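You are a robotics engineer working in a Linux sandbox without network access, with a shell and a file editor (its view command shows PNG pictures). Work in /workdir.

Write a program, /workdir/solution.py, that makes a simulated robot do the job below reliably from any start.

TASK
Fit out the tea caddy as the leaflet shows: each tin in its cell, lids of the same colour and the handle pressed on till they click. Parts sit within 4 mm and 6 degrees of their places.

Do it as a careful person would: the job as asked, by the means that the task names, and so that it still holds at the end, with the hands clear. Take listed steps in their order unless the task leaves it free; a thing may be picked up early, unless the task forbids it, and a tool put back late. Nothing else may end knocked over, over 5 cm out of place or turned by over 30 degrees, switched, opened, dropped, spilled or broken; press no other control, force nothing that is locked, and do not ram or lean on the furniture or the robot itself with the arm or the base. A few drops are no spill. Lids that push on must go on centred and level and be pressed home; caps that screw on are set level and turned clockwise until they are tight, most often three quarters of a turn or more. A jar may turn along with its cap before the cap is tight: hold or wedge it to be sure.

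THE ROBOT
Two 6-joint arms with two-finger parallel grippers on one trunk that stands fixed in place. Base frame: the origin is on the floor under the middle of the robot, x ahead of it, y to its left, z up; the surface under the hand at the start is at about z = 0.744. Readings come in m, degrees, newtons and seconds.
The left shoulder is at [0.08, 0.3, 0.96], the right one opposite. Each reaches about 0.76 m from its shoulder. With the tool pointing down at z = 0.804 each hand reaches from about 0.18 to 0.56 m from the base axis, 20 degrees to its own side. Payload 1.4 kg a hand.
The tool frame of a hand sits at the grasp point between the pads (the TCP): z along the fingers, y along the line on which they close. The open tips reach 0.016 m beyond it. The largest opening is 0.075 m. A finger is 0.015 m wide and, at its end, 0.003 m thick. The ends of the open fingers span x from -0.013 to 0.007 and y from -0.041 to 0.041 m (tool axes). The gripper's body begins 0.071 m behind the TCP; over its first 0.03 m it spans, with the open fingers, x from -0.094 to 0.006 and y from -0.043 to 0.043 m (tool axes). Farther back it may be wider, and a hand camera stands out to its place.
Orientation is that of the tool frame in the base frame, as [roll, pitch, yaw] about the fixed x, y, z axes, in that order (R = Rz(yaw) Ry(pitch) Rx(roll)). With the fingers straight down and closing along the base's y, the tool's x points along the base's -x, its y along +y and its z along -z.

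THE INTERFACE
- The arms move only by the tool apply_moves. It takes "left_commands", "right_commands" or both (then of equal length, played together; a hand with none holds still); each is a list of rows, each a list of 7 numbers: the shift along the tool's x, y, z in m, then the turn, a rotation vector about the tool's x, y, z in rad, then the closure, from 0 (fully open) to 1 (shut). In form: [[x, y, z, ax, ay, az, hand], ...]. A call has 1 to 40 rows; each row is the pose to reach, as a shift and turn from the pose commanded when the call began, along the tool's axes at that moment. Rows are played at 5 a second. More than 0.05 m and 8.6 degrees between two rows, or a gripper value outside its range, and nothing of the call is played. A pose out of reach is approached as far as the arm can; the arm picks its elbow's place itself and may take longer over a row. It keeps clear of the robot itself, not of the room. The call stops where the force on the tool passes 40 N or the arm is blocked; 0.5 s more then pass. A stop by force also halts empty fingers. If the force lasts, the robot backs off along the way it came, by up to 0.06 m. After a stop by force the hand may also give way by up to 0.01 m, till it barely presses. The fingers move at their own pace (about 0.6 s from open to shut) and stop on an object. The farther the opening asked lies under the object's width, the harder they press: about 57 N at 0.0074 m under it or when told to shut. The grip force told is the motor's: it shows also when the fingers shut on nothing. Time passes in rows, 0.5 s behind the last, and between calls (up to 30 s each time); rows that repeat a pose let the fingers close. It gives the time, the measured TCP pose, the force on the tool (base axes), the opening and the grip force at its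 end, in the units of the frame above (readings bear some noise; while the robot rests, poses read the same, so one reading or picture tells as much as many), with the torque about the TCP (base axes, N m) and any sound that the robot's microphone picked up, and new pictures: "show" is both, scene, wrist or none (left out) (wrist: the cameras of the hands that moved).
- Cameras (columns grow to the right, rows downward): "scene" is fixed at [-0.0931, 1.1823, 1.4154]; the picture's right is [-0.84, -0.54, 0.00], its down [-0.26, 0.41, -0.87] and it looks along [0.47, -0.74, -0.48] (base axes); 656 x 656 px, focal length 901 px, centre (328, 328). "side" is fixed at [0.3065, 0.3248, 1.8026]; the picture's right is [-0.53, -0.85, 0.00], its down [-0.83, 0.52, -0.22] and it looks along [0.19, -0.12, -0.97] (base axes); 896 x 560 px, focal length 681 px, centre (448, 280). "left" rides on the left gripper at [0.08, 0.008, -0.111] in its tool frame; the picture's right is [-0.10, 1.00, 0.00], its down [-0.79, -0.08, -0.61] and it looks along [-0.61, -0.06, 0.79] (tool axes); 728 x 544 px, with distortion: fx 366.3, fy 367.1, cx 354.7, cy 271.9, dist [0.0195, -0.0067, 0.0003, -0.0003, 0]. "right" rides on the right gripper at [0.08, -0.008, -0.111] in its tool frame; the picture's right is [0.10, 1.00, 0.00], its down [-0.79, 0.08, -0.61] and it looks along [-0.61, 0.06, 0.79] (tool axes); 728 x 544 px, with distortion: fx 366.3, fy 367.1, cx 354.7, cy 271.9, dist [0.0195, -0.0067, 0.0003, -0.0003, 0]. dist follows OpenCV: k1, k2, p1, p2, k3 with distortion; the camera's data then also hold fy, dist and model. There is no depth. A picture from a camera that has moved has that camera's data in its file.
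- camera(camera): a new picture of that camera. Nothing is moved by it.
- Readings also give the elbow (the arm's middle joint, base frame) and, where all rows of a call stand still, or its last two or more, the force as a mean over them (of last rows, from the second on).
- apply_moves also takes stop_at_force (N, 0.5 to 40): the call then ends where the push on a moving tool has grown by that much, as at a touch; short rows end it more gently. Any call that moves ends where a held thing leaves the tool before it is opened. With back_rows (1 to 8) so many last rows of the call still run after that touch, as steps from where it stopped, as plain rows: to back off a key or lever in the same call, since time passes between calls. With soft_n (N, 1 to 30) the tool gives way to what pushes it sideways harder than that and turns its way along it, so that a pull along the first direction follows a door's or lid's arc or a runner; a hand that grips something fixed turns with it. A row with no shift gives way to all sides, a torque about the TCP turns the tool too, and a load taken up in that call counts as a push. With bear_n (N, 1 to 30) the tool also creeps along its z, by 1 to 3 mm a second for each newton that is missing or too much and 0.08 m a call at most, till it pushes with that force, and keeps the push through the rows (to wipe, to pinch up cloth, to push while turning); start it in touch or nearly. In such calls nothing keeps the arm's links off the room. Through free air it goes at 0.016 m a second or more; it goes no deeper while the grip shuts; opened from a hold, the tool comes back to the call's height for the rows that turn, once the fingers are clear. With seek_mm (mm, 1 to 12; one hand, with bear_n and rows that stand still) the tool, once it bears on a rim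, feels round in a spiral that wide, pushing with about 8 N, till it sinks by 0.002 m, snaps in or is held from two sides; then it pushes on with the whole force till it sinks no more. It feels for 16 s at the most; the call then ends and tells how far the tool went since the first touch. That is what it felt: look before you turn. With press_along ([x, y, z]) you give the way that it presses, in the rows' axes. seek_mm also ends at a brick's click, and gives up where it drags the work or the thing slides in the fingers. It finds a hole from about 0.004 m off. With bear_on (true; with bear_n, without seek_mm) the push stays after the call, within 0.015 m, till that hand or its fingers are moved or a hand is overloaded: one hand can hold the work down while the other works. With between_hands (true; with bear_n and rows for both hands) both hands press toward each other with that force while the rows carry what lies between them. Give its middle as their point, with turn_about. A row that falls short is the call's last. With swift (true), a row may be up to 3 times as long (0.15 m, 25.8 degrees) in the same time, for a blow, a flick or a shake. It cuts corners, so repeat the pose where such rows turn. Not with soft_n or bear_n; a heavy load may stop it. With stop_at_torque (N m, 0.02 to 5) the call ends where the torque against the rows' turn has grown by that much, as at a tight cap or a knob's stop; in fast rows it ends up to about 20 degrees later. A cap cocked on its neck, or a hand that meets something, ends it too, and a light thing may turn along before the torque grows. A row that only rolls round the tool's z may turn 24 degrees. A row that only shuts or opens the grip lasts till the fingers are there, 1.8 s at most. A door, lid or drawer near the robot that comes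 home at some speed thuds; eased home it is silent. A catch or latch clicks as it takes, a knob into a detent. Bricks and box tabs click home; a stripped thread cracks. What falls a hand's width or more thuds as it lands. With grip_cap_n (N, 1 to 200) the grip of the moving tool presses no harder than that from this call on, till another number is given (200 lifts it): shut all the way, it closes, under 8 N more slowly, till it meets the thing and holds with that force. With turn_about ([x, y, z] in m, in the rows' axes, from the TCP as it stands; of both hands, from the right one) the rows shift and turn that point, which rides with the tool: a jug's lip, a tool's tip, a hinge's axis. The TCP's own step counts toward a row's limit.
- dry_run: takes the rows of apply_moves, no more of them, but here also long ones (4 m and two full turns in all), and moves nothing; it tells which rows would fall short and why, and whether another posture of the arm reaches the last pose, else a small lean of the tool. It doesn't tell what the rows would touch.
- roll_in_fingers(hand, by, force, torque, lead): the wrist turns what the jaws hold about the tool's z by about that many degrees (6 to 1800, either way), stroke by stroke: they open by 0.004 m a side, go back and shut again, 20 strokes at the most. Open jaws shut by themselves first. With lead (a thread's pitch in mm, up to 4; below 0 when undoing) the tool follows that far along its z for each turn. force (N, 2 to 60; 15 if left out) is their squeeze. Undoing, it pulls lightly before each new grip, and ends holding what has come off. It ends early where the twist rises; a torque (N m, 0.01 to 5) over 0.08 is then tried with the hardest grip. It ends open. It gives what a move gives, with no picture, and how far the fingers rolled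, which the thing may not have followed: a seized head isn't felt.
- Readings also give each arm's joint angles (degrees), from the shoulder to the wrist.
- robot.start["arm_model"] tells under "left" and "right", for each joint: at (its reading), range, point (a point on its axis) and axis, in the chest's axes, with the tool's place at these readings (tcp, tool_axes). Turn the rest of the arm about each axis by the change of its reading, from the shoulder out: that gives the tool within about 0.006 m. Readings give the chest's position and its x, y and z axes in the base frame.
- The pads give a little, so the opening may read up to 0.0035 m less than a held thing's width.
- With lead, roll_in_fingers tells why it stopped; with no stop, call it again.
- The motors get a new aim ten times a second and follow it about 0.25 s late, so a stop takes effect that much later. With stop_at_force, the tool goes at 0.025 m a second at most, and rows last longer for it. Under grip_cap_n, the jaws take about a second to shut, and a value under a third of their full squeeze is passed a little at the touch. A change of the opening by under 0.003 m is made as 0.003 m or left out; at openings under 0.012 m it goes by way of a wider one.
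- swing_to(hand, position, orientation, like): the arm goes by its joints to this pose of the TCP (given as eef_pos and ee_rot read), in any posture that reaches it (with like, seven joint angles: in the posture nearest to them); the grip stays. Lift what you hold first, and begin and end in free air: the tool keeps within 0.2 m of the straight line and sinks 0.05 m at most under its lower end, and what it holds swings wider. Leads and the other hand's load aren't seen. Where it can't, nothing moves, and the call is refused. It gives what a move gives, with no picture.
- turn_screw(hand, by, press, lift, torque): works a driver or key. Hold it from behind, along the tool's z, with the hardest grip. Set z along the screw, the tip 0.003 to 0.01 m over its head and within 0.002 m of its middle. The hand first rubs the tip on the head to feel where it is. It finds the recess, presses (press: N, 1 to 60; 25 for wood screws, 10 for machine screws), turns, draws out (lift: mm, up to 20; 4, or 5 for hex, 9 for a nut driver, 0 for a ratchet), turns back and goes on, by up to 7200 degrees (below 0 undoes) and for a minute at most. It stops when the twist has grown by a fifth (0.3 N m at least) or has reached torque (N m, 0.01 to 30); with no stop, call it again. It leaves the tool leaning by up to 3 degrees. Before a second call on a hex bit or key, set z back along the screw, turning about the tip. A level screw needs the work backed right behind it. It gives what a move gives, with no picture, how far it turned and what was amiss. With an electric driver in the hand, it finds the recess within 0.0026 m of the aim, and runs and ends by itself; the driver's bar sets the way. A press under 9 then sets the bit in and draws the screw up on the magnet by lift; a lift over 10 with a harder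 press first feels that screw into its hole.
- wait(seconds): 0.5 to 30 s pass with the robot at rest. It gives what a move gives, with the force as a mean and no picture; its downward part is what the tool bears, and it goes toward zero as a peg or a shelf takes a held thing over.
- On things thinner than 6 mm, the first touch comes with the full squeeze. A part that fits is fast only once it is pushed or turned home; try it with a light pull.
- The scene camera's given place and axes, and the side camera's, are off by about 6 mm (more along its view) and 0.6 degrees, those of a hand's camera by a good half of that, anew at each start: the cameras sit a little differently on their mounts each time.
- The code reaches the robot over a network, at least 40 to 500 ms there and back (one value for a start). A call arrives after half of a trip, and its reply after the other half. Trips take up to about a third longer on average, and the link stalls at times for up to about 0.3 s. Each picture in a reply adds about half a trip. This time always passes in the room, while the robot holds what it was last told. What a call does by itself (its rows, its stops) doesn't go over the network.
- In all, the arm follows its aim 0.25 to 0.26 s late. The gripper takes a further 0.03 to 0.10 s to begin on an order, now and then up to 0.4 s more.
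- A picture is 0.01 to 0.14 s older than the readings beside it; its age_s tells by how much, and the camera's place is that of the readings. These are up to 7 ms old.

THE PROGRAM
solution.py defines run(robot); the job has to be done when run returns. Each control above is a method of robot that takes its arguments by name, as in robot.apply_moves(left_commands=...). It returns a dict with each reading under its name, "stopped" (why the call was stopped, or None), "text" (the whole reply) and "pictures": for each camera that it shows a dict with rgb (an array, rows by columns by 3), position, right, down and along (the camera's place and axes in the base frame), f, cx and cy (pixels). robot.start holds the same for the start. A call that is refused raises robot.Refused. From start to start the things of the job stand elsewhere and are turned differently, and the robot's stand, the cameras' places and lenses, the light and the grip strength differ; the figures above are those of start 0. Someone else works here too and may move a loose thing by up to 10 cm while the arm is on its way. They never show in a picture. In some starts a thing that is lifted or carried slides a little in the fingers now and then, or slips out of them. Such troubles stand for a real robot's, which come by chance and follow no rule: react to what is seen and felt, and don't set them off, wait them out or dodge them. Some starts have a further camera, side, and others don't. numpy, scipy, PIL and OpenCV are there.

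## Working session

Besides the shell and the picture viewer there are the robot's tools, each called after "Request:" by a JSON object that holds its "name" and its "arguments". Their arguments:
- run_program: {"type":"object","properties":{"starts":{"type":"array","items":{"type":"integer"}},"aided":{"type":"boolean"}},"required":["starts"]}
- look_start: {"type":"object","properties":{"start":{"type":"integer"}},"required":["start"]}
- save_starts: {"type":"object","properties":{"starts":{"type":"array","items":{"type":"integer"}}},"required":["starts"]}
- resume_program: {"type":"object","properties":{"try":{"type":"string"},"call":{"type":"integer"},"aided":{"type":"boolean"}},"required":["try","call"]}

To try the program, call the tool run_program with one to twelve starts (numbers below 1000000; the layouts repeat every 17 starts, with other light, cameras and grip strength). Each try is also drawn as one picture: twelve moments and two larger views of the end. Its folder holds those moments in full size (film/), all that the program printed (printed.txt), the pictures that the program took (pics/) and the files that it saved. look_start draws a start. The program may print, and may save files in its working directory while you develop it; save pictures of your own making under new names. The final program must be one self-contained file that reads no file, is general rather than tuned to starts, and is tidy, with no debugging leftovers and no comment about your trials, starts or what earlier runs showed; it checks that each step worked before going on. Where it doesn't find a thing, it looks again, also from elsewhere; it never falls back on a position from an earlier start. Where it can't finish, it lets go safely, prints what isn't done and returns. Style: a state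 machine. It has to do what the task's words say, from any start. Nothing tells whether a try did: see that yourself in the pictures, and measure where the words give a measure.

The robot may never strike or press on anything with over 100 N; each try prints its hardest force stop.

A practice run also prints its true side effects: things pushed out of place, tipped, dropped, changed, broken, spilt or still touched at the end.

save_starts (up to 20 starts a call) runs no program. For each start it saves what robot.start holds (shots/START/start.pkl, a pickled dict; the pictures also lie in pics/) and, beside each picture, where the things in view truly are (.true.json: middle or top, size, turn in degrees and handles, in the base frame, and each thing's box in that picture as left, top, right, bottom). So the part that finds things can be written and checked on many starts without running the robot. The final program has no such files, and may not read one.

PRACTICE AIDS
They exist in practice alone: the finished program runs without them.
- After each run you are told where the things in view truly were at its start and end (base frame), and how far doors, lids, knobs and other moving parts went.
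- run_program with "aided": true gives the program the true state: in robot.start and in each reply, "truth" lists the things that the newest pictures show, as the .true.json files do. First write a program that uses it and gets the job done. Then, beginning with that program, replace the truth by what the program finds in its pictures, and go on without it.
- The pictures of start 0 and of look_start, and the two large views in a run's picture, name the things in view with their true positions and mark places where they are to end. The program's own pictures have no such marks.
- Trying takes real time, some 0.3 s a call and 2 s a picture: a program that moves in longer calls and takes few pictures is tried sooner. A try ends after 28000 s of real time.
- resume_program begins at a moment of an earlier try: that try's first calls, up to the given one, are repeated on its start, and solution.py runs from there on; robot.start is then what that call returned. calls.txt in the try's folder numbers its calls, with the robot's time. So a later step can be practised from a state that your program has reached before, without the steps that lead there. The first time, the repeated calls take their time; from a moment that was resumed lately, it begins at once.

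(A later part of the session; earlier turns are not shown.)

View /workdir/v/b.png

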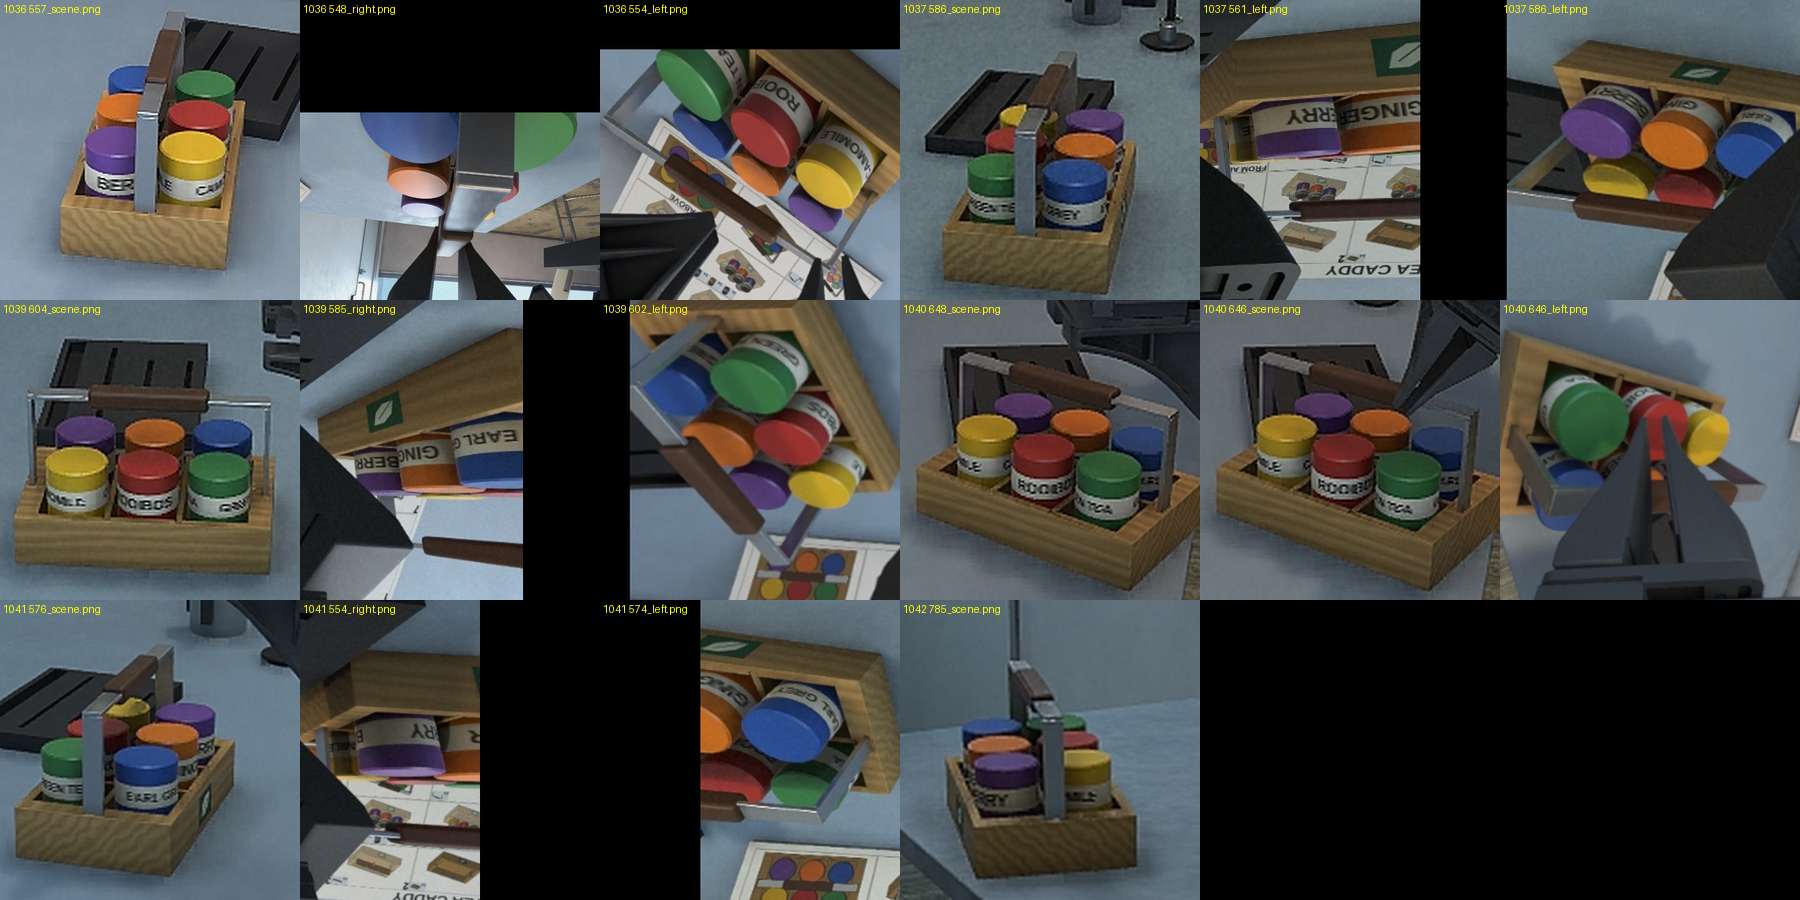

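View /workdir/v/a.png

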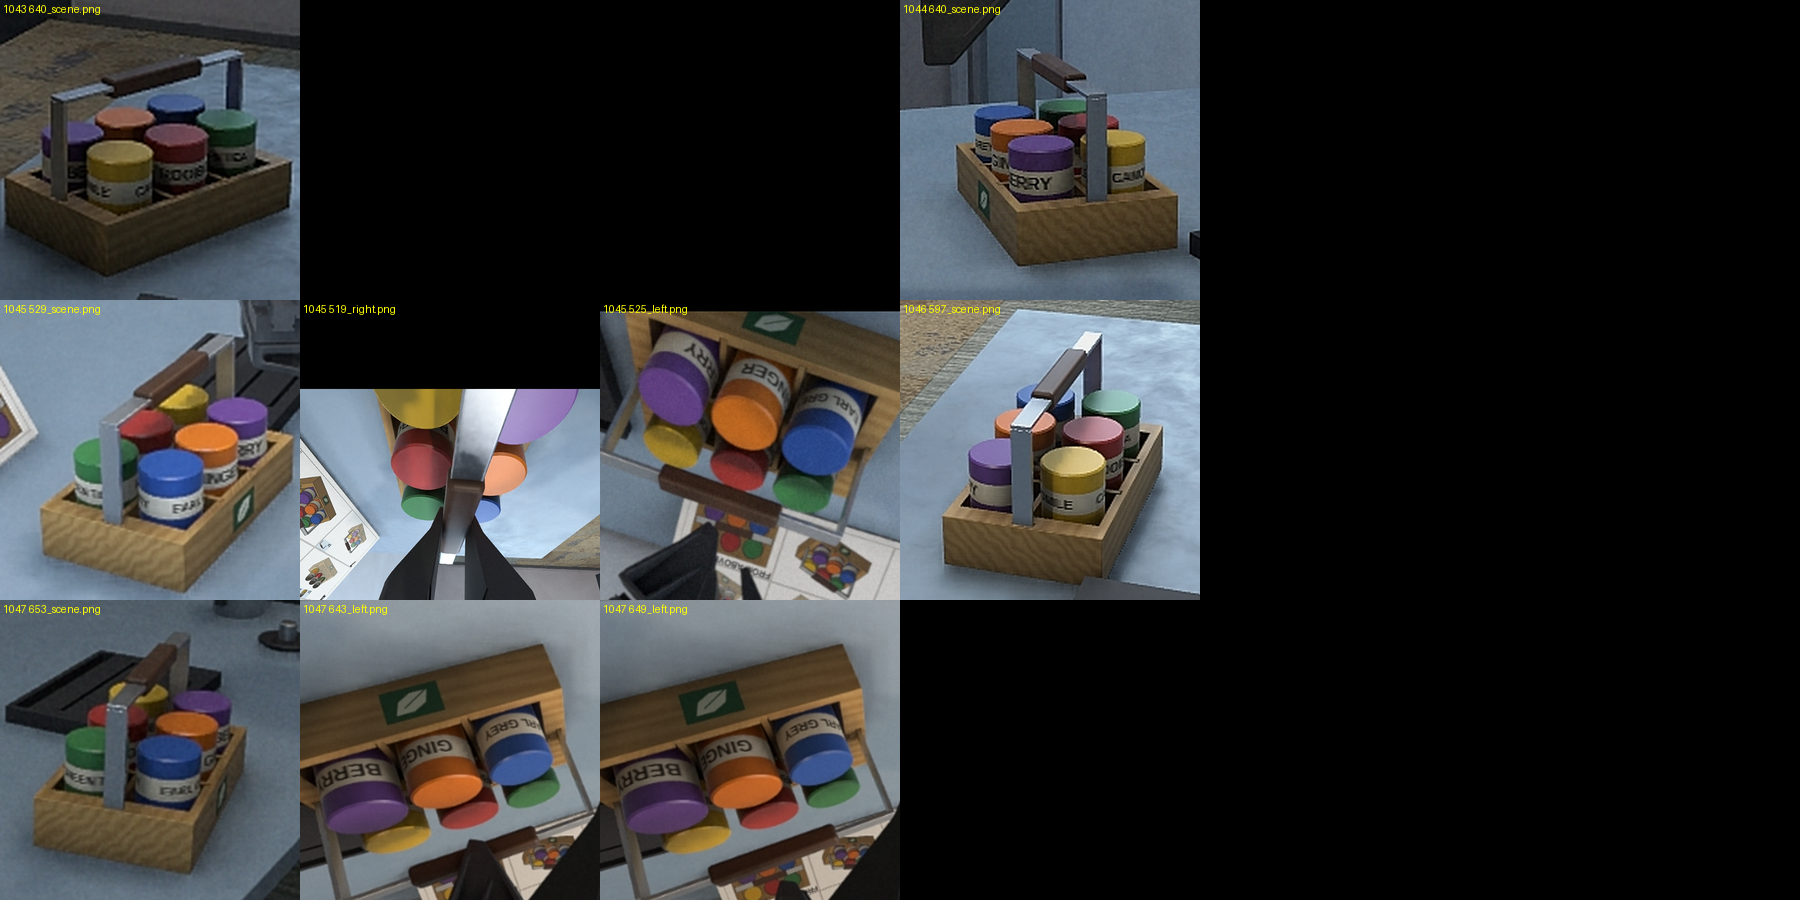

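View /workdir/runs/062_start1038/film.png

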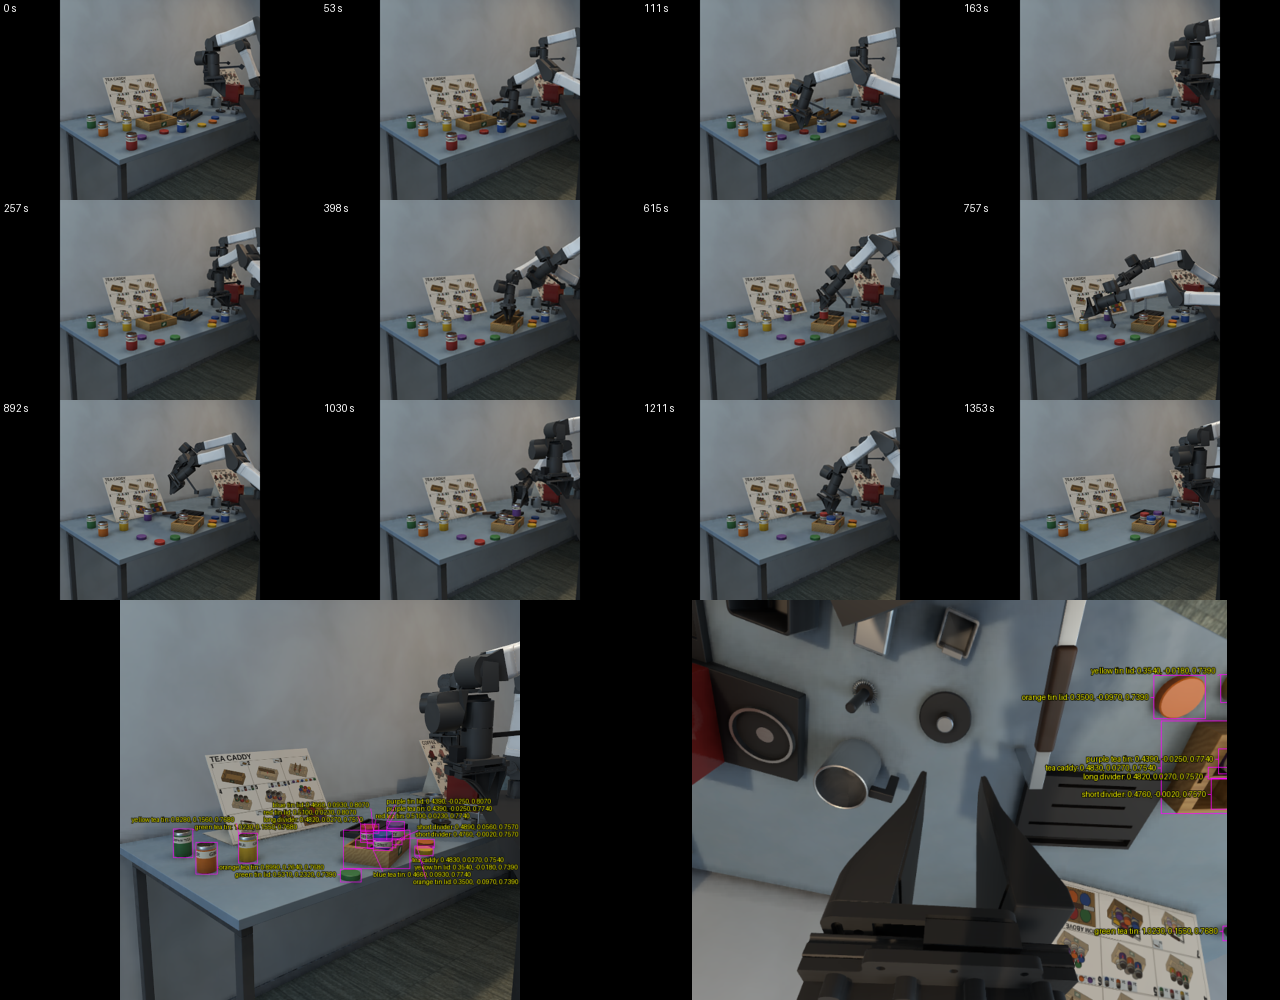

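```bash
cd /workdir; cat src/h_strategy.py
```

```text
# ---------------------------------------------------------------- choosing the next move

@dataclass
class Handling:
    """How a kind of thing is taken. The fingers close along the y of each of its sites, unless they only press."""
    width: float
    opening: float
    parting: float
    tilts: range
    offsets: tuple
    heights: tuple
    spins: int
    lift: float
    sites: tuple = (np.eye(4),)
    rolls: tuple = (0,)
    dodge: tuple = (0, 0)
    squeeze: float = 0.0
    slides: bool = False
    press: float = 0.0
    backing: float = 0.0

    @cached_property
    def choices(self):
        return grid(range(len(self.sites)), self.tilts, self.offsets, self.heights, self.rolls).T

    @cached_property
    def turns(self):
        return turn("z", np.arange(self.spins) * 2 * np.pi / self.spins)

    @cached_property
    def grips(self):
        """The tool's poses on the thing, by turn and choice."""
        site, tilt, offset, height, roll = self.choices
        tools = slanted(tilt * DEG) @ turn("z", roll * DEG) @ shift(*-PAD_POINT)
        ends = np.vstack([FINGER_END + (0, side * (self.opening / 2 + 3), 0) for side in SIDES])
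        tools = shift(offset, 0, height - carry(tools, ends)[..., 2].min(1)) @ tools
        return self.turns[:, None] @ np.array(self.sites)[site.astype(int)] @ tools

    @cached_property
    def takes(self):
        """The grips as they are made: in the rack, the hand shifts and leans away from what stands behind."""
        return shift(y=-self.dodge[0]) @ turn("x", self.dodge[1] * DEG) @ self.grips

    @cached_property
    def costs(self):
        _, tilt, offset, height, _ = self.choices
        return (tilt / 40) ** 2 + np.abs(offset) / 28 + (height - min(self.heights)) / 15


ACROSS = turn("z", 90 * DEG)
WALLS = tuple(turn("z", k * 90 * DEG) @ shift(y=middle) for k, middle in enumerate((60.7, 95.7) * 2))
HANDLING = {
    DIVIDERS[0]: Handling(5, 24, 13, range(-30, 51, 5), (-60, -48, -12, 0, 12, 48, 60), (22,), 2, 52, dodge=(3.5, 6)),
    **dict.fromkeys(DIVIDERS[1:], Handling(5, 22, 13, range(-30, 51, 5), (-34, -27, -20, 20, 27, 34), (23,), 2, 52,
                                           dodge=(0, 3))),
    **dict.fromkeys(TINS, Handling(50, 72, 55, range(-16, 69, 6), (0,), (46, 52), 36, 54, squeeze=46)),
    **dict.fromkeys(LIDS, Handling(51, 72, 56, range(-16, 55, 5), (0,), (3,), 36, 28)),
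    "handle": Handling(18, 40, 36, range(-30, 51, 5), (-30, -15, 0, 15, 30), (GRIP_HEIGHT - 12,), 2, 34, dodge=(-2, 3)),
    "caddy": Handling(19, 40, 26, range(-20, 61, 10), (-30, 0, 30), (24,), 1, 35, WALLS, slides=True),
    "rack": Handling(0, 70, 70, range(-5, 56, 5), (0,), (RACK_TOP + 2,), 1, 35, (shift(y=-62) @ ACROSS,),
                     slides=True, press=10)}
HOOKING = Handling(0, 70, 70, range(10, 61, 5), (-4, 0, 4, 8), (30, 33), 1, 35, (shift(y=-66) @ ACROSS,), slides=True)
RIGHTING = replace(HANDLING[TINS[0]], opening=68, tilts=range(-150, 151, 10), heights=(30, 40))
BY_A_LEG = Handling(4, 30, 30, range(-160, 161, 10), (-4, 4), (30, 45, 60), 2, 40,
                    tuple(shift(side * 98.7) @ ACROSS for side in SIDES), backing=45)
NIPPING = replace(HANDLING[TINS[0]], tilts=range(50, 73, 2), offsets=(-8, -4, 0), heights=(49, 52, 55),
                  lift=24, squeeze=43)
DRAGGING = Handling(0, 14, 14, range(58, 79, 5), (-15, -10, -5, 0), (LID_HEIGHT + 2,), 36, 25, rolls=(-90, 90),
                    slides=True, press=4)
RAKING = replace(DRAGGING, tilts=range(52, 77, 3), offsets=(24,))
TOWING = replace(HANDLING["handle"], tilts=range(35, 81, 5), offsets=(-30, -60, -75), dodge=(0, 0), lift=80)


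@dataclass
class Seat:
    """A thing's place on its parent: how deep it goes in, with how much play, and whether it clicks."""
    parent: str
    pose: np.ndarray
    depth: float = 0.0
    play: float = 5.0
    clicks: bool = False


@dataclass
class Move:
    """The grip is the tool's pose on the thing as it is taken, the hold its pose over the seat."""
    name: str
    hand: str
    handling: Handling
    grip: np.ndarray
    hold: np.ndarray
    seat: Seat
    cost: float


LID_SEAT, HANDLE_SEAT = 61.5, 23.5
STEPS = (*zip(DIVIDERS), TINS[:3], TINS[3:], LIDS, ("handle",))
PARKING_COST, SLIDING_COST, AWKWARD_COST = 3.0, 3.0, 9.0
NO_POINTS = np.zeros((0, 3))
EASY_REACH, LYING_REACH = 690.0, 590.0
LEG_GAP = 12.0


def leaflet(front):
    """Each part's seat; front is 1 if the caddy's label faces its -y, else -1."""
    return {DIVIDERS[0]: Seat("caddy", shift(z=FLOOR), RIM - FLOOR, 0.6),
            **{name: Seat("caddy", shift(side * PITCH / 2, 0, FLOOR) @ ACROSS, RIM - FLOOR, 0.6)
               for name, side in zip(DIVIDERS[1:], SIDES)},
            **{tin: Seat("caddy", shift(*front * cell, FLOOR), RIM - FLOOR, 2.0)
               for tin, cell in zip(TINS, CELLS.values())},
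            **{lid: Seat(tin, shift(z=LID_SEAT), TIN_HEIGHT - LID_SEAT, 1.4, True) for lid, tin in zip(LIDS, TINS)},
            "handle": Seat("caddy", shift(z=HANDLE_SEAT), RIM - HANDLE_SEAT, 0.7, True)}


def from_shoulder(hand, points):
    return norm(points[..., :2] - SHOULDER[hand][:2], axis=-1)


def stretch(hand, points):
    """A cost for working far from the shoulder or very near it."""
    distance = from_shoulder(hand, points)
    return (np.maximum(distance - 470, 0) / 130) ** 3 + (np.maximum(300 - distance, 0) / 40) ** 2


def outline(name):
    shape = SHAPES[name]
    return Shape.sample(wires(box(*zip(shape.low[:2], shape.high[:2]), 0)))[:, :3]


def feet(name, poses):
    """Points near the table along the middle of a thing in these poses."""
    length, width = SHAPES[name].high[:2]
    return carry(poses, grid(np.linspace(-1, 1, 5) * (length - width), [0], [5]))


def footprint_gap(name, poses, points):
    """How far the points are, seen from above, from a box-shaped thing in each of these poses."""
    shape, local = SHAPES[name], carry(inv(poses), points)
    return norm(np.maximum(np.maximum(shape.low - local, local - shape.high), 0)[..., :2], axis=-1)


class Strategy:
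    """Picks the next move. Where a part is out of reach, it or the rack or the caddy is first brought nearer."""

    def __init__(self, planner):
        self.planner, self.world, self.ground = planner, planner.world, planner.ground
        self.seats, self.todo = leaflet(1), []
        self.goals, self.begun, self.arranged = {}, [], False
        self.visited = {name: [] for name in SHAPES}

    def handling(self, name):
        if self.toppled(name):
            return RIGHTING if name in TINS else BY_A_LEG
        if name in RACKED and name in self.loose():
            return replace(HANDLING[name], dodge=(0, 0))
        return HOOKING if name == "rack" and DIVIDERS[-1] in self.world.riders(name) else HANDLING[name]

    def toppled(self, name):
        return lean(self.world.pose(name)) > 45 * DEG

    def loose(self):
        return [name for name in self.world.riders("table") if name in self.seats]

    def whole(self, name):
        """A thing and, for the caddy, all that has been fitted into it."""
        return {name, *self.seats} - {*self.todo, *self.loose()} if name == "caddy" else {name}

    def in_caddy(self, name):
        seat = self.seats[name]
        return seat.pose if seat.parent == "caddy" else self.in_caddy(seat.parent) @ seat.pose

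    def next_move(self, todo):
        self.todo = todo
        move = None if self.arranged else self.rearranging()
        self.arranged = not move
        move = move or self.fitting() or self.rearranging(urgency=10)
        if move:
            self.visited[move.name].append(self.world.pose(move.name))
            self.begun = [] if move.seat.depth else self.begun
        return move

    def fitting(self):
        """The move for a part of the leaflet's next step, far seats first, or one that prepares it."""
        step = [name for name in next(step for step in STEPS if self.todo[0] in step) if name in self.todo]
        if "handle" in step and self.toppled("handle"):
            return self.righting("handle")
        step.sort(key=lambda name: -(self.world.pose("caddy") @ self.in_caddy(name))[0, 3])
        for name in step:
            move = self.best_move(name, [(self.seats[name], 0)])
            if move:
                awkward = [name] if move.cost > AWKWARD_COST and name in self.loose() else []
                return next(filter(None, map(self.fetching, awkward + self.walled_in(move))), move)
        for name in step:
            move = (not self.toppled(name) and self.unblocking(name, [(self.seats[name], 0)])
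                    or name in self.loose() and self.fetching(name))
            for hand in sorted(HANDS, key=lambda hand: from_shoulder(hand, self.middle(name))):
                move = move or name in TINS and self.towing(name, hand)
            if move:
                return move
        return None

    def best_move(self, name, seats, handling=None, ignoring=()):
        """The cheapest way to take a thing to one of the seats, each of which comes with a cost."""
        world, pose_costs, handling, moves = self.world, self.planner.pose_costs, handling or self.handling(name), []
        start, fitted = world.pose(name), self.whole("caddy")
        ignoring = {*ignoring, *fitted} if "caddy" in ignoring else set(ignoring)
        dodged = set(world.riders("rack")) - {name} if name in world.riders("rack") else set()
        for hand in HANDS:
            taking = pose_costs(hand, start @ handling.takes, handling.opening, handling.lift, dodged | ignoring)
            usable = np.isfinite(taking).any(0)
            taking = (taking + handling.costs)[:, usable]
            takes, grips = handling.takes[:, usable], handling.grips[:, usable]
            for seat, extra in seats:
                if taking.min(initial=np.inf) + extra >= min([move.cost for move in moves], default=np.inf):
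                    break
                goal = world.pose(seat.parent) @ seat.pose
                gone = {name, *world.riders(name), *(ignoring - fitted if seat.depth else ignoring)}
                giving = pose_costs(hand, goal @ grips, handling.parting, handling.lift, gone)
                if seat.depth:
                    giving += unsteadiness(world.joints_for(hand, goal @ grips), seat.play)
                if handling.slides:
                    halfway = part_way(start, goal, 0.5) @ grips
                    costs = taking + np.maximum(giving, pose_costs(hand, halfway, handling.parting, 0, gone))
                else:
                    costs = taking + giving.min(0)
                spin, choice = np.unravel_index(costs.argmin(), costs.shape)
                if np.isfinite(costs.min()):
                    turned = seat.pose @ handling.turns[0 if handling.slides else giving[:, choice].argmin()]
                    moves.append(Move(name, hand, handling, takes[spin, choice], grips[spin * handling.slides, choice],
                                      replace(seat, pose=turned), costs.min() + extra))
        return min(moves, key=lambda move: move.cost, default=None)

    def redirected(self, move, seats):
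        """The move to the first free one of the seats that the hand can bring its load to as it holds it."""
        world, handling = self.world, move.handling
        for seat in seats:
            goal = world.pose(seat.parent) @ seat.pose
            costs = self.planner.pose_costs(move.hand, goal @ handling.turns @ inv(world.bodies[move.name].pose),
                                            handling.parting, handling.lift, (move.name,))
            free = seat.depth or world.clearance(feet(move.name, goal), world.riders("table"), 80).min() > 30
            if free and np.isfinite(costs.min()):
                return replace(move, seat=replace(seat, pose=seat.pose @ handling.turns[costs.argmin()]))
        return None

    def unblocking(self, name, seats, handling=None):
        """A move that clears away something which keeps the hand from taking a thing to one of the seats."""
        world = self.world
        others = [other for other in self.loose() if other != name]
        if name in self.loose() and not self.goals:
            others += ["rack", *world.riders("rack"), "caddy"]
        move = self.best_move(name, seats, handling, others)
        if move is None:
            return None
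        for other in others[::-1]:
            rest = [each for each in others if each != other]
            easier = self.swept(move, other)[0] > 3 and move or self.best_move(name, seats, handling, rest)
            move, others = (easier, rest) if easier else (move, others)
        return next(filter(None, (self.clearing(other, self.swept(move, other)[1]) for other in others)), None)

    def clearing(self, name, points):
        """A move that takes a thing away from the points."""
        if name in (*TINS, *LIDS, "handle"):
            return self.best_move(name, self.spots(name, keep_off=points))
        return self.rearranging(points)

    def swept(self, move, other):
        """How near the arm comes to another thing where a move is low, and the points that it passes there."""
        world, shares = self.world, np.linspace(0, 1, 5 if move.handling.slides else 2)[:, None]
        start, goal = world.pose(move.name) @ move.grip, world.pose(move.seat.parent) @ move.seat.pose @ move.hold
        joints = np.array(self.planner.descent(move.hand, part_way(start, goal, shares), move.handling.lift))
        gaps, points = hand_clearance(world, move.hand, joints, move.handling.opening, set(SHAPES) - self.whole(other))
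        return gaps.min(), points[0].reshape(-1, 3)

    def moving(self, name, seats, handling=None):
        return self.best_move(name, seats, handling) or self.unblocking(name, seats, handling)

    def walled_in(self, move):
        """The far things that no hand could get at any more after this move."""
        trial = self.world.copy()
        trial.put(move.name, move.seat.parent, move.seat.pose, spread())

        def within_reach(world, name):
            movable = {*self.loose(), "rack", *world.riders("rack")} - {name, move.name}
            return any(np.isfinite(Planner(world, self.ground).pose_costs(
                hand, world.pose(name) @ handling.grips, handling.opening, handling.lift, movable)).any()
                for handling, hand in product((HANDLING[name], NIPPING if name in TINS else DRAGGING), HANDS))

        return [name for name in self.loose() if name != move.name
                and min(stretch(hand, self.world.pose(name)[:3, 3]) for hand in HANDS) > 1
                and not within_reach(trial, name) and within_reach(self.world, name)]

    def righting(self, name):
        """A move that stands a toppled thing up, or else lays it down where it can be taken more nearly end-on."""
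        handling, spots = self.handling(name), self.spots(name, count=40)
        stands = spots if name in TINS else self.turned(name, spots, np.eye(4), range(0, 180, 45))
        beds = self.turned(name, spots, LYING[name][0], range(0, 360, 45))
        poses = self.world.pose("table") @ np.reshape([bed.pose for bed, _ in beds], (-1, 1, 1, 4, 4))
        at_present, onward = (
            np.min([self.planner.pose_costs(hand, tools, handling.opening, handling.lift, [name]) + handling.costs
                    for hand in HANDS], (0, -2, -1))
            for tools in (self.world.pose(name) @ handling.grips, poses @ handling.grips[::handling.spins // 2]))
        beds = [(bed, cost + 2 * more) for (bed, cost), more in zip(beds, onward) if more < at_present - 0.5]
        return self.moving(name, stands + sorted(beds, key=lambda bed: bed[1]))

    def turned(self, name, spots, rest, yaws):
        """Seats at the spots for a thing that rests so, at each of these headings that leaves it room."""
        world, shape, seats = self.world, SHAPES[name], []
        others = [other for other in world.riders("table") if other != name]
        centred = shift(*-carry(rest, [shape.middle])[0, :2]) @ rest
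        for (spot, cost), yaw in product(spots, yaws):
            pose = spot.pose @ turn("z", yaw * DEG) @ centred
            points = carry(world.pose("table") @ pose, grid(*np.linspace(shape.low, shape.high, 5).T))
            if self.ground.room(points).min() > 0 and world.clearance(points, others, 80).min() > 10:
                seats.append((replace(spot, pose=pose), cost))
        return seats

    def fetching(self, name):
        """A move that brings a thing nearer."""
        if self.toppled(name):
            return self.righting(name)
        spots = self.spots(name, nearer=True)
        move = self.moving(name, spots)
        if name in RACKED or move and move.cost < AWKWARD_COST:
            return move
        if name in LIDS:
            spots = self.spots(name, nearer=True, dragged=True)
            return self.moving(name, spots, RAKING) or self.moving(name, spots, DRAGGING) or move
        return self.moving(name, spots, NIPPING) or move

    def middle(self, name):
        return carry(self.world.pose(name), [SHAPES[name].middle])[0]

    def way_left(self, name, place):
        """How much nearer than this place a tin has to be for a hand to take it with ease."""
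        return min(from_shoulder(hand, place) for hand in HANDS) - (LYING_REACH if self.toppled(name) else EASY_REACH)

    def astride(self, name, hand):
        """The seat at which the handle points away from the hand's shoulder, with its far leg just behind a tin."""
        middle = self.middle(name)
        frame = (inv(self.world.pose(name)) @ shift(*middle[:2]) @ self.world.pose("table")
                 @ turn("z", np.arctan2(*(middle - SHOULDER[hand])[1::-1])))
        back = carry(inv(frame), np.vstack(SHAPES[name].solids))[:, 0].max()
        return Seat(name, frame @ shift(back + LEG_GAP - 96.7, 0, 27 if self.toppled(name) else 9))

    def towing(self, name, hand):
        """A move that sets the handle astride a tin beyond all reach, or one that prepares for that.

        The lane for the pull is cleared, and the handle is stood where the towing hand can take it.
        """
        world, table, seat = self.world, self.world.pose("table"), self.astride(name, hand)
        goal, middle = world.pose(name) @ seat.pose, self.middle(name)

        def grip_costs(pose, ignoring):
            return self.planner.pose_costs(hand, pose @ TOWING.grips, TOWING.opening, TOWING.lift, ignoring).min(0)

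        giving = grip_costs(goal, SHAPES)
        if (self.way_left(name, middle) < 40 or np.isinf(giving).all() or "handle" not in self.todo
                or self.toppled("handle") or len(self.visited["handle"]) > 4):
            return None
        moving = np.vstack([(*middle[:2], table[2, 3]) + drum((25, 9)), carry(goal, grid((-111, -97), (-8, 8), [0]))])
        pulls = np.outer(range(0, 300, 10), -goal[:3, 0])
        lane = np.vstack([moving + pull for pull in pulls if self.way_left(name, middle + pull) > 0])
        for other in world.riders("table"):
            if other not in (name, "handle") and world.clearance(lane, [other], 20).min() < 8:
                return self.clearing(other, lane)
        move = self.moving("handle", [(seat, 0)], TOWING)
        if move:
            return move
        stands = self.turned("handle", self.spots(name, count=90), np.eye(4), range(0, 180, 15))
        stands = [(stand, cost + (grip_costs(table @ stand.pose, ["handle"]) + giving).min()) for stand, cost in stands]
        stands.sort(key=lambda stand: stand[1])
        return self.moving("handle", stands, replace(self.handling("handle"), tilts=range(0, 61, 3), lift=22))

    def spots(self, name, nearer=False, dragged=False, keep_off=NO_POINTS, count=20):
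        """Free places on the table for a tin, a lid or the handle, the best first; none where it has been twice."""
        world, here, table = self.world, self.world.pose(name), self.world.pose("table")
        poses = table @ shift(*self.ground.cells.T) @ turn("z", heading(here))
        poses = poses[self.ground.room(feet(name, poses)).min(1) > 34]
        places, points = np.vstack([here[:3, 3], poses[:, :3, 3]]), feet(name, poses)
        if dragged:
            points += np.linspace(0, 0.8, 5)[:, None] * (feet(name, here) - points)
        cell = (self.goals.get("caddy", world.pose("caddy")) @ self.in_caddy(name))[:3, 3]
        at_present, *onward = np.min([stretch(hand, places) + stretch(hand, cell) for hand in HANDS], 0)
        gaps = world.clearance(points, [other for other in world.riders("table") if other != name], 80).ravel()
        for thing, goal in self.goals.items():
            gaps = np.minimum(gaps, self.sweep_gap(thing, goal, points.reshape(-1, 3)) - 8)
        low = keep_off[keep_off[:, 2] < table[2, 3] + SHAPES[name].high[2] + 15]
        gaps = np.minimum(gaps, KDTree(low[:, :2]).query(points[..., :2])[0].ravel() - 10)
        gaps, ways = gaps.reshape(-1, 5).min(1), norm(places[1:] - places[0], axis=1)
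        costs = onward + ways / 300 + 3 * np.exp((38 - gaps) / 8)
        costs[(gaps < 38) | (nearer & (onward > at_present - 0.2)) | (dragged & (ways > 130))] = np.inf
        costs[sum(alike(former, poses, 35, 180) for former in self.visited[name]) > 1] = np.inf
        spots = []
        while len(spots) < count and np.isfinite(costs.min(initial=np.inf)):
            best = poses[costs.argmin()]
            spots.append((Seat("table", inv(table) @ best, play=SHAPES[name].high[1] / 6), costs.min()))
            costs[norm(places[1:] - best[:3, 3], axis=1) < 35] = np.inf
        return spots

    def sweep_gap(self, name, goals, points):
        return np.min([footprint_gap(name, part_way(self.world.pose(name), goals, share), points)
                       for share in (0.25, 0.5, 0.75, 1)], 0)

    def in_the_way(self, name, goals, other):
        """Whether a slide to each goal would come too near a loose thing."""
        points = feet(other, self.world.pose(other))
        margin = np.minimum(footprint_gap(name, self.world.pose(name), points) - 2, 33)
        return (self.sweep_gap(name, goals, points) < margin).any(-1)

    def rearranging(self, keep_off=NO_POINTS, urgency=1):
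        """The next move towards the arrangement that was begun, or else towards the best that can be."""
        candidates = chain(self.begun, islice(self.arrangements(keep_off, urgency), 8))
        move = next(filter(None, map(self.towards, candidates)), None)
        self.begun, self.goals = [self.goals] if move and move.name not in self.goals else [], {}
        return move

    def towards(self, goals):
        """The first slide to these goals, or a move that clears its way."""
        seats = {name: [(Seat("table", inv(self.world.pose("table")) @ goal), 0)] for name, goal in goals.items()}
        slides = [self.best_move(name, seats[name], ignoring={*self.loose(), *goals} - {name}) for name in goals]
        if not all(slides):
            return None
        self.goals, name = goals, slides[0].name
        blocking = [other for other in self.loose() if self.in_the_way(name, goals[name], other)]
        if not blocking:
            return self.moving(name, seats[name])
        passed = self.swept(slides[0], name)[1]
        return next(filter(None, (self.moving(each, self.spots(each, keep_off=passed)) for each in blocking)), None)

    def restoring(self, name, home):
        """The slide that takes a thing back to where it stood, unless it is still near there."""
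        way = (self.world.bodies[name].pose - home)[:3, 3]
        seats = [(Seat("table", shift(*short * unit(way)) @ home), short / 10) for short in range(0, 31, 10)]
        return self.best_move(name, seats) if norm(way) > 40 else None

    def reach_costs(self, name, poses, holder=None):
        """For each pose of a thing, the postures' cost for each hand and grip that its holder leaves room for."""
        handling, costs, cramped = self.handling(name), [], False
        grips, opening = (handling.takes, handling.opening) if holder == "rack" else (handling.grips, handling.parting)
        if holder:
            points, margins = finger_probes(opening)
            points = carry((self.world.bodies[name].pose if holder == "rack" else self.in_caddy(name)) @ grips, points)
            cramped = (np.minimum(SHAPES[holder].distance(points), points[..., 2]) < margins + 0.5).any(-1)
        for hand in HANDS:
            low, high = (self.world.joints_for(hand, shift(z=z) @ poses[:, None, None] @ grips)
                         for z in (0, handling.lift))
            cost = np.where(cramped, np.inf, np.maximum(posture_cost(low), posture_cost(high)))
            if holder == "caddy":
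                cost += unsteadiness(low, self.seats[name].play)
            costs.append(cost.min(1) + handling.costs / 2)
        return np.hstack(costs)

    def slides(self, name, poses):
        """Of these poses, the present one and those to which a thing can be slid, with their costs."""
        start = self.world.pose(name)
        rims = carry(poses, outline(name))
        costs = SLIDING_COST + norm(rims - carry(start, outline(name)), axis=-1).mean(1) / 100
        costs += 0.3 * self.ground.risk(rims).sum(1)
        useful = (costs < 12) & ~alike(poses, start, 10, 5)
        poses, costs = poses[useful], costs[useful]
        costs += (self.reach_costs(name, poses) + self.reach_costs(name, start[None])).min(1)
        return np.vstack([start[None], poses[np.isfinite(costs)]]), np.r_[0, costs[np.isfinite(costs)]]

    def arrangements(self, keep_off, urgency):
        """Places for the caddy and the rack that are off the low points and save work in all, the best first.

        The work for the next part counts as many times as the urgency says.
        """
        caddy, rack = self.world.pose("caddy"), self.world.pose("rack")
        x, y, yaw = grid(range(-220, 41, 20), range(-160, 161, 20), (-24, -12, 0, 12, 24)).T
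        caddies, rack_rim = shift(x, y) @ caddy @ turn("z", yaw * DEG), carry(rack, outline("rack"))
        margin = min(footprint_gap("caddy", caddy, rack_rim).min() - 1, 12)
        caddies, caddy_costs = self.slides("caddy", caddies[self.sweep_gap("caddy", caddies, rack_rim).min(1) > margin])
        racks, rack_costs = self.slides("rack", rack @ shift(y=-np.arange(20, 300, 10)))
        heights = keep_off[:, 2] - caddy[2, 3] - 4
        top = FLOOR + LID_SEAT + LID_HEIGHT if self.whole("caddy") & set(TINS) else RIM
        caddy_costs[(footprint_gap("caddy", caddies, keep_off[heights < top]) < 10).any(1)] = np.inf
        rack_costs[(footprint_gap("rack", racks, keep_off[heights < RIM]) < 10).any(1)] = np.inf
        gaps = footprint_gap("caddy", caddies[:, None], carry(racks, outline("rack"))).min(-1)
        costs = np.where(np.minimum.accumulate(gaps, 1) > margin, caddy_costs[:, None] + rack_costs, np.inf)
        for name in self.todo:
            seats, weight = caddies @ self.in_caddy(name), urgency if name == self.todo[0] else 1
            if name in self.world.riders("rack"):
                taking = self.reach_costs(name, racks @ self.world.bodies[name].pose, "rack")
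                costs += weight * np.minimum((self.reach_costs(name, seats, "caddy")[:, None] + taking).min(-1), 40)
            elif name in self.loose():
                giving = np.array([stretch(hand, seats[:, None, :3, 3]) for hand in HANDS])
                taking = np.array([stretch(hand, self.world.pose(name)[None, None, :3, 3]) for hand in HANDS])
                parked = giving.min(0) + PARKING_COST
                blocked = self.in_the_way("caddy", caddies, name)[:, None] | self.in_the_way("rack", racks, name)
                costs += weight * np.where(blocked, parked, np.minimum((giving + taking).min(0) - taking.min(), parked))
        while costs.min() < costs[0, 0]:
            best = np.unravel_index(costs.argmin(), costs.shape)
            yield {name: poses[k] for name, poses, k in zip(("caddy", "rack"), (caddies, racks), best) if k}
            if best[0]:
                costs[1:][norm(caddies[1:, :3, 3] - caddies[best[0], :3, 3], axis=1) < 30] = np.inf
            else:
                costs[0, best[1]:] = np.inf
```

```bash
cd /workdir; cat dev/pl.sh; cat dev/mo.py; awk '{print substr($0,1,130)}' runs/062_start1038/calls.txt | sed -n '270,276p'; dev/pl.sh 062_start1038 2>/dev/null | tr '\n' ' ' | cut -c1-3000
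```

```text
#!/bin/bash
# pl.sh run : list of pictures in order
ls /workdir/runs/$1/pics | grep png | sort -n | sed 's/_left.png/l/; s/_right.png/r/; s/_scene.png/s/; s/_side.png/t/' | tr '\n' ' ' | sed -E ':a; s/\b([0-9]+)([a-z]+) \1([a-z])/\1\2\3/g; ta'
"""mo.py run name... : montage of raw pictures"""
import sys,cv2,numpy as np
run=sys.argv[1];ims=[]
for n in sys.argv[2:]:
    im=cv2.imread(f'/workdir/runs/{run}/pics/{n}.png')
    if 'left' in n or 'right' in n: im=im[::-1,::-1].copy()
    im=cv2.resize(im,(546,408) if len(sys.argv)>6 else (728,544));cv2.putText(im,n,(5,20),0,.6,(0,0,255),2);ims.append(im)
c=3 if len(ims)>4 else min(2,len(ims))
while len(ims)%c: ims.append(0*ims[0])
cv2.imwrite('/workdir/v/a.png',np.vstack([np.hstack(ims[i:i+c]) for i in range(0,len(ims),c)]))
270 745.7 s apply_moves
271 747.2 s swing_to
272 749.1 s apply_moves
273 750.1 s apply_moves
274 756.2 s apply_moves
275 757.3 s apply_moves
276 764.6 s apply_moves
000lrst 003lr 005lr 008lr 011lr 018l 031l 040lr 044lrs 049l 066l 074lr 078lrs 082r 092r 100lr 105l 112l 119lr 123r 149lr 152r 161lr 167lr 169lr 171lr 174lr 176lr 178lr 184lr 188r 198lr 204lr 210lr 213lr 215lr 217lr 219lr 221lr 227lr 231r 239lr 242lr 245lr 248lr 250lr 252lr 254lr 259lr 264l 271l 276l 278l 280l 282l 284l 286l 292lr 295lrs 299l 320l 322lrs 327r 336lr 342lr 346l 348lrs 361l 364lrs 368l 376l 379l 382l 384l 386l 388l 393lr 396lrs 399r 413r 418r 420r 422r 424r 426r 431lr 435l 443l 446l 449l 451l 453l 460lr 464lrs 468l 475l 478l 480l 487lr 491l 498l 501l 503l 505l 511lr 516r 526lr 537lr 541lrs 
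```

```bash
cd /workdir; python dev/mo.py 062_start1038 327_right 336_right 336_left 342_right 346_left 348_right 361_left 364_right 364_scene; sed -n '290,330p' runs/062_start1038/calls.txt | tr '\n' ';'
```

```text
290 815.8 s apply_moves;291 817.2 s apply_moves;292 819.0 s apply_moves;293 821.2 s apply_moves;294 822.2 s apply_moves;295 828.0 s apply_moves;296 829.1 s swing_to;297 833.3 s apply_moves;298 834.3 s apply_moves;299 840.1 s apply_moves;300 841.1 s apply_moves;301 851.1 s apply_moves;302 855.0 s apply_moves;303 858.2 s apply_moves;304 861.6 s apply_moves;305 865.0 s apply_moves;306 867.8 s apply_moves;307 871.5 s apply_moves;308 873.5 s apply_moves;309 875.4 s apply_moves;310 878.8 s apply_moves;311 880.2 s swing_to;312 882.3 s apply_moves;313 883.3 s apply_moves;314 891.4 s apply_moves;315 892.4 s apply_moves;316 902.2 s apply_moves;317 905.1 s swing_to;318 909.0 s apply_moves;319 910.0 s apply_moves;320 913.3 s apply_moves;321 916.2 s apply_moves;322 918.6 s apply_moves;323 921.5 s apply_moves;324 923.7 s apply_moves;325 926.5 s apply_moves;326 931.8 s apply_moves;327 932.8 s apply_moves;328 936.0 s apply_moves;329 938.8 s apply_moves;330 939.9 s apply_moves;
```

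View /workdir/v/a.png

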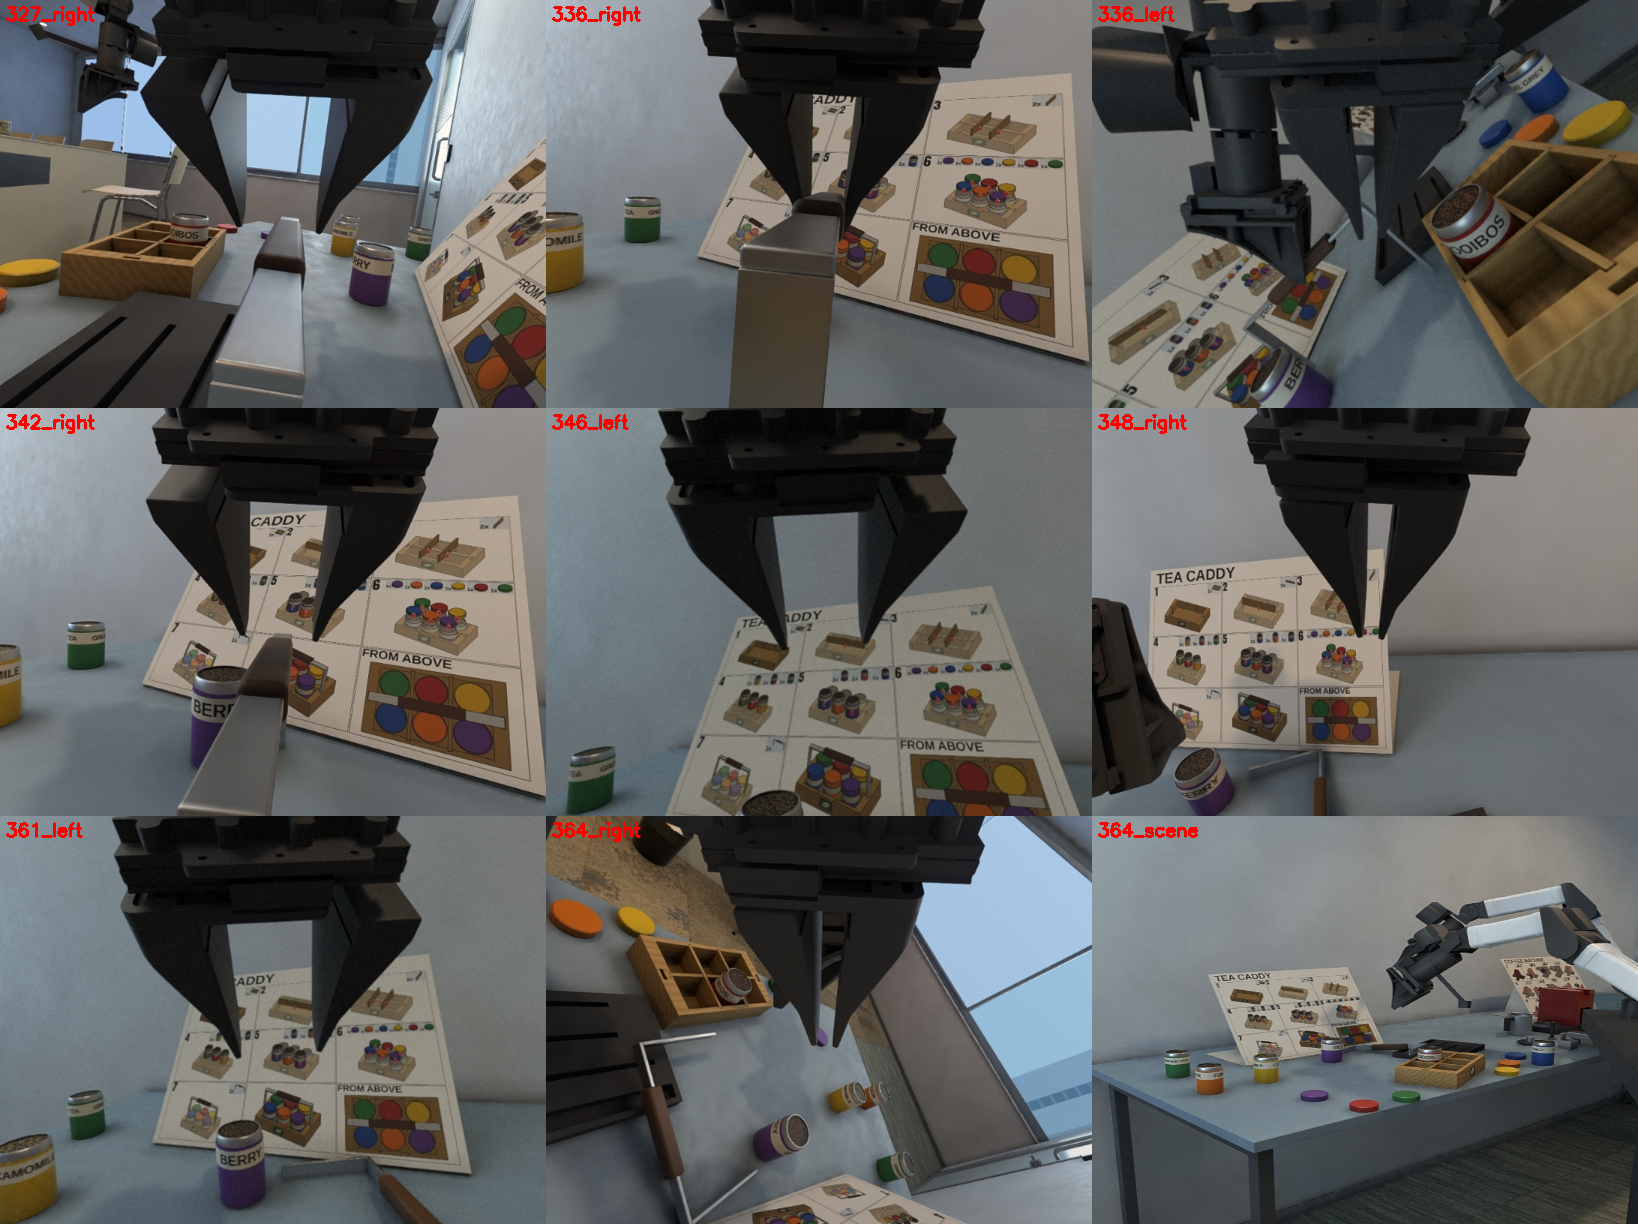

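```bash
cd /workdir/dev; cat lay.py | head -30; cat plan.py | head -50; ls ../shots | tr '\n' ' ' | cut -c1-1500
```

```text
import sys; sys.path.insert(0,'/workdir/dev')
from util import *
C={'green':(0,160,0),'red':(0,0,220),'yellow':(0,210,230),'blue':(220,60,0),'orange':(0,130,255),'purple':(160,0,130)}
ims=[]
for i in range(17):
    s=380;im=np.full((340,470,3),255,np.uint8)
    P=lambda p:(int(270-p[1]*s),int(335-p[0]*s))
    for y in(.3,-.3):
        for r in(.01,.5,.6,.7): cv2.circle(im,P((.06,y)),int(r*s),(200,200,200),1)
    for t in things(i):
        c=np.array(t['centre']);n=t['name'];w=n.split()[0]
        if w in C: cv2.circle(im,P(c),int(.026*s),C[w],-1 if 'tea tin' in n else 2)
        else:
            a=np.radians(t['yaw']);u=np.array([np.cos(a),np.sin(a)]);v=np.array([-u[1],u[0]]);L,W=t['size'][:2]
            cv2.polylines(im,[np.array([P(c[:2]+u*L/2*a+v*W/2*b) for a,b in((1,1),(1,-1),(-1,-1),(-1,1))])],True,(0,70,120),2 if 'caddy' in n else 1)
            if n=='tea caddy': cv2.circle(im,P(c[:2]-v*W/2),4,(0,128,0),-1)
    cv2.putText(im,str(i),(5,25),0,.9,(0,0,0),2);im[:,-1]=0;im[-1]=0;ims.append(im)
cv2.imwrite('/workdir/v/lay.png',mont(ims,4))
"""strategy alone, moves applied by teleport"""
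import sys; sys.path.insert(0,'/workdir/dev')
from lib import *
import os
def setup(i):
    w=World({h:(REST[h],8) for h in HANDS});L=Lookout(w);G=Ground()
    th=util.things(i);z=np.mean([t['foot_top_z'][0] for t in th if ' tin' in t['name']])*1e3
    w.put('table',None,shift(z=z),spread())
    for t in th:
        n={'tea caddy':'caddy','long divider':'rack'}.get(t['name']) or (t['name'].split()[0]+(' lid' if 'lid' in t['name'] else ' tin'))
        if n in ON_TABLE: L.place(w,n,shift(*np.array(t['centre'][:2])*1e3)@turn('z',t['yaw']*DEG*(n in('caddy','rack'))),spread())
    f='/workdir/maps/%d.pkl'%i
    if os.path.exists(f): G.views,G.votes=pickle.load(open(f,'rb'))
    else:
        G.views+=5;G.votes+=5*(G.cells[:,0]>min(w.pose(n)[0,3] for n in w.riders('table'))-45)
    G.finish(w);return w,G
def sh(n): return ''.join(x[:1] if i==0 else x[0].upper() for i,x in enumerate(n.split()))
def plan(i):
    w,G=setup(i);S=Strategy(Planner(w,G));todo=[n for s in STEPS for n in s];out=[];t0=time.time()
    if any(n not in w.bodies for n in ON_TABLE): return '%d incomplete truth'%i
    home=w.bodies['rack'].pose
    while len(out)<45:
        m=S.next_move(todo) if todo else S.restoring('rack',home)
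        if not m:
            if not todo:
                if norm((w.bodies['rack'].pose-home)[:3,3])>40: out.append('FAIL-restore')
                break
            n=todo.pop(0);out.append('FAIL-'+sh(n));w.put(n,S.seats[n].parent,S.seats[n].pose,spread());continue
        d=norm((m.seat.pose-w.bodies[m.name].pose)[:2,3]);tilt=np.arccos(-m.grip[2,2])/DEG
        if m.handling is globals().get('TOWING'):
            t=m.seat.parent;p=S.middle(t);u=unit((p-SHOULDER[m.hand])*(1,1,0));out.append('[TOW %s %s%.0f x%.0f (%.1f)]'%(sh(t),m.hand[0],tilt,(m.hold@shift(*PAD_POINT))[0,3],m.cost))
            w.bodies[t].pose=shift(*-u*next(k for k in range(400) if S.way_left(t,p-u*k)<5))@w.bodies[t].pose;continue
        if m.seat.parent=='table': out.append('[%s %s%.0f d%.0f]'%(m.name if ' ' not in m.name else sh(m.name)+'~'*m.handling.slides+'^'*(m.handling is NIPPING),m.hand[0],tilt,d))
        else: out.append('%s:%s%.0f(%.0f)'%(sh(m.name),m.hand[0],tilt,m.cost) if m.cost>5 else '.');todo.remove(m.name)
        w.put(m.name,m.seat.parent,m.seat.pose if not SHAPES[m.name].rings else shift(*m.seat.pose[:3,3]),spread())
    return '%d %.0fs '%(i,time.time()-t0)+' '.join(out).replace(' .','.')
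if __name__=='__main__':
    from multiprocessing import Pool
    with Pool(2) as p:
        for r in p.imap(plan,[int(a) for a in sys.argv[1:]]): print(r,flush=True)
0 1 10 100 1019 1025 1032 11 12 13 14 15 16 165 17 18 19 2 20 202 205 21 215 216 219 22 222 23 232 233 236 239 24 249 25 250 253 256 26 266 267 27 270 273 28 283 284 287 29 290 3 30 300 301 304 307 31 317 318 32 321 324 33 334 335 338 34 341 35 351 352 355 358 36 368 37 38 39 4 40 400 401 402 403 404 405 406 407 408 409 41 410 411 412 413 414 415 416 417 418 419 42 420 421 422 423 424 425 426 427 428 429 43 430 431 432 433 434 435 436 437 438 439 44 440 441 442 443 444 445 446 447 448 449 45 450 451 452 453 454 455 456 457 458 459 46 47 48 49 5 50 51 52 53 54 55 56 57 58 59 6 60 61 62 63 64 65 66 67 68 69 7 70 71 72 73 74 75 76 77 78 79 8 80 81 82 83 84 85 86 87 88 89 9 90 91 92 93 94 95 96 
```

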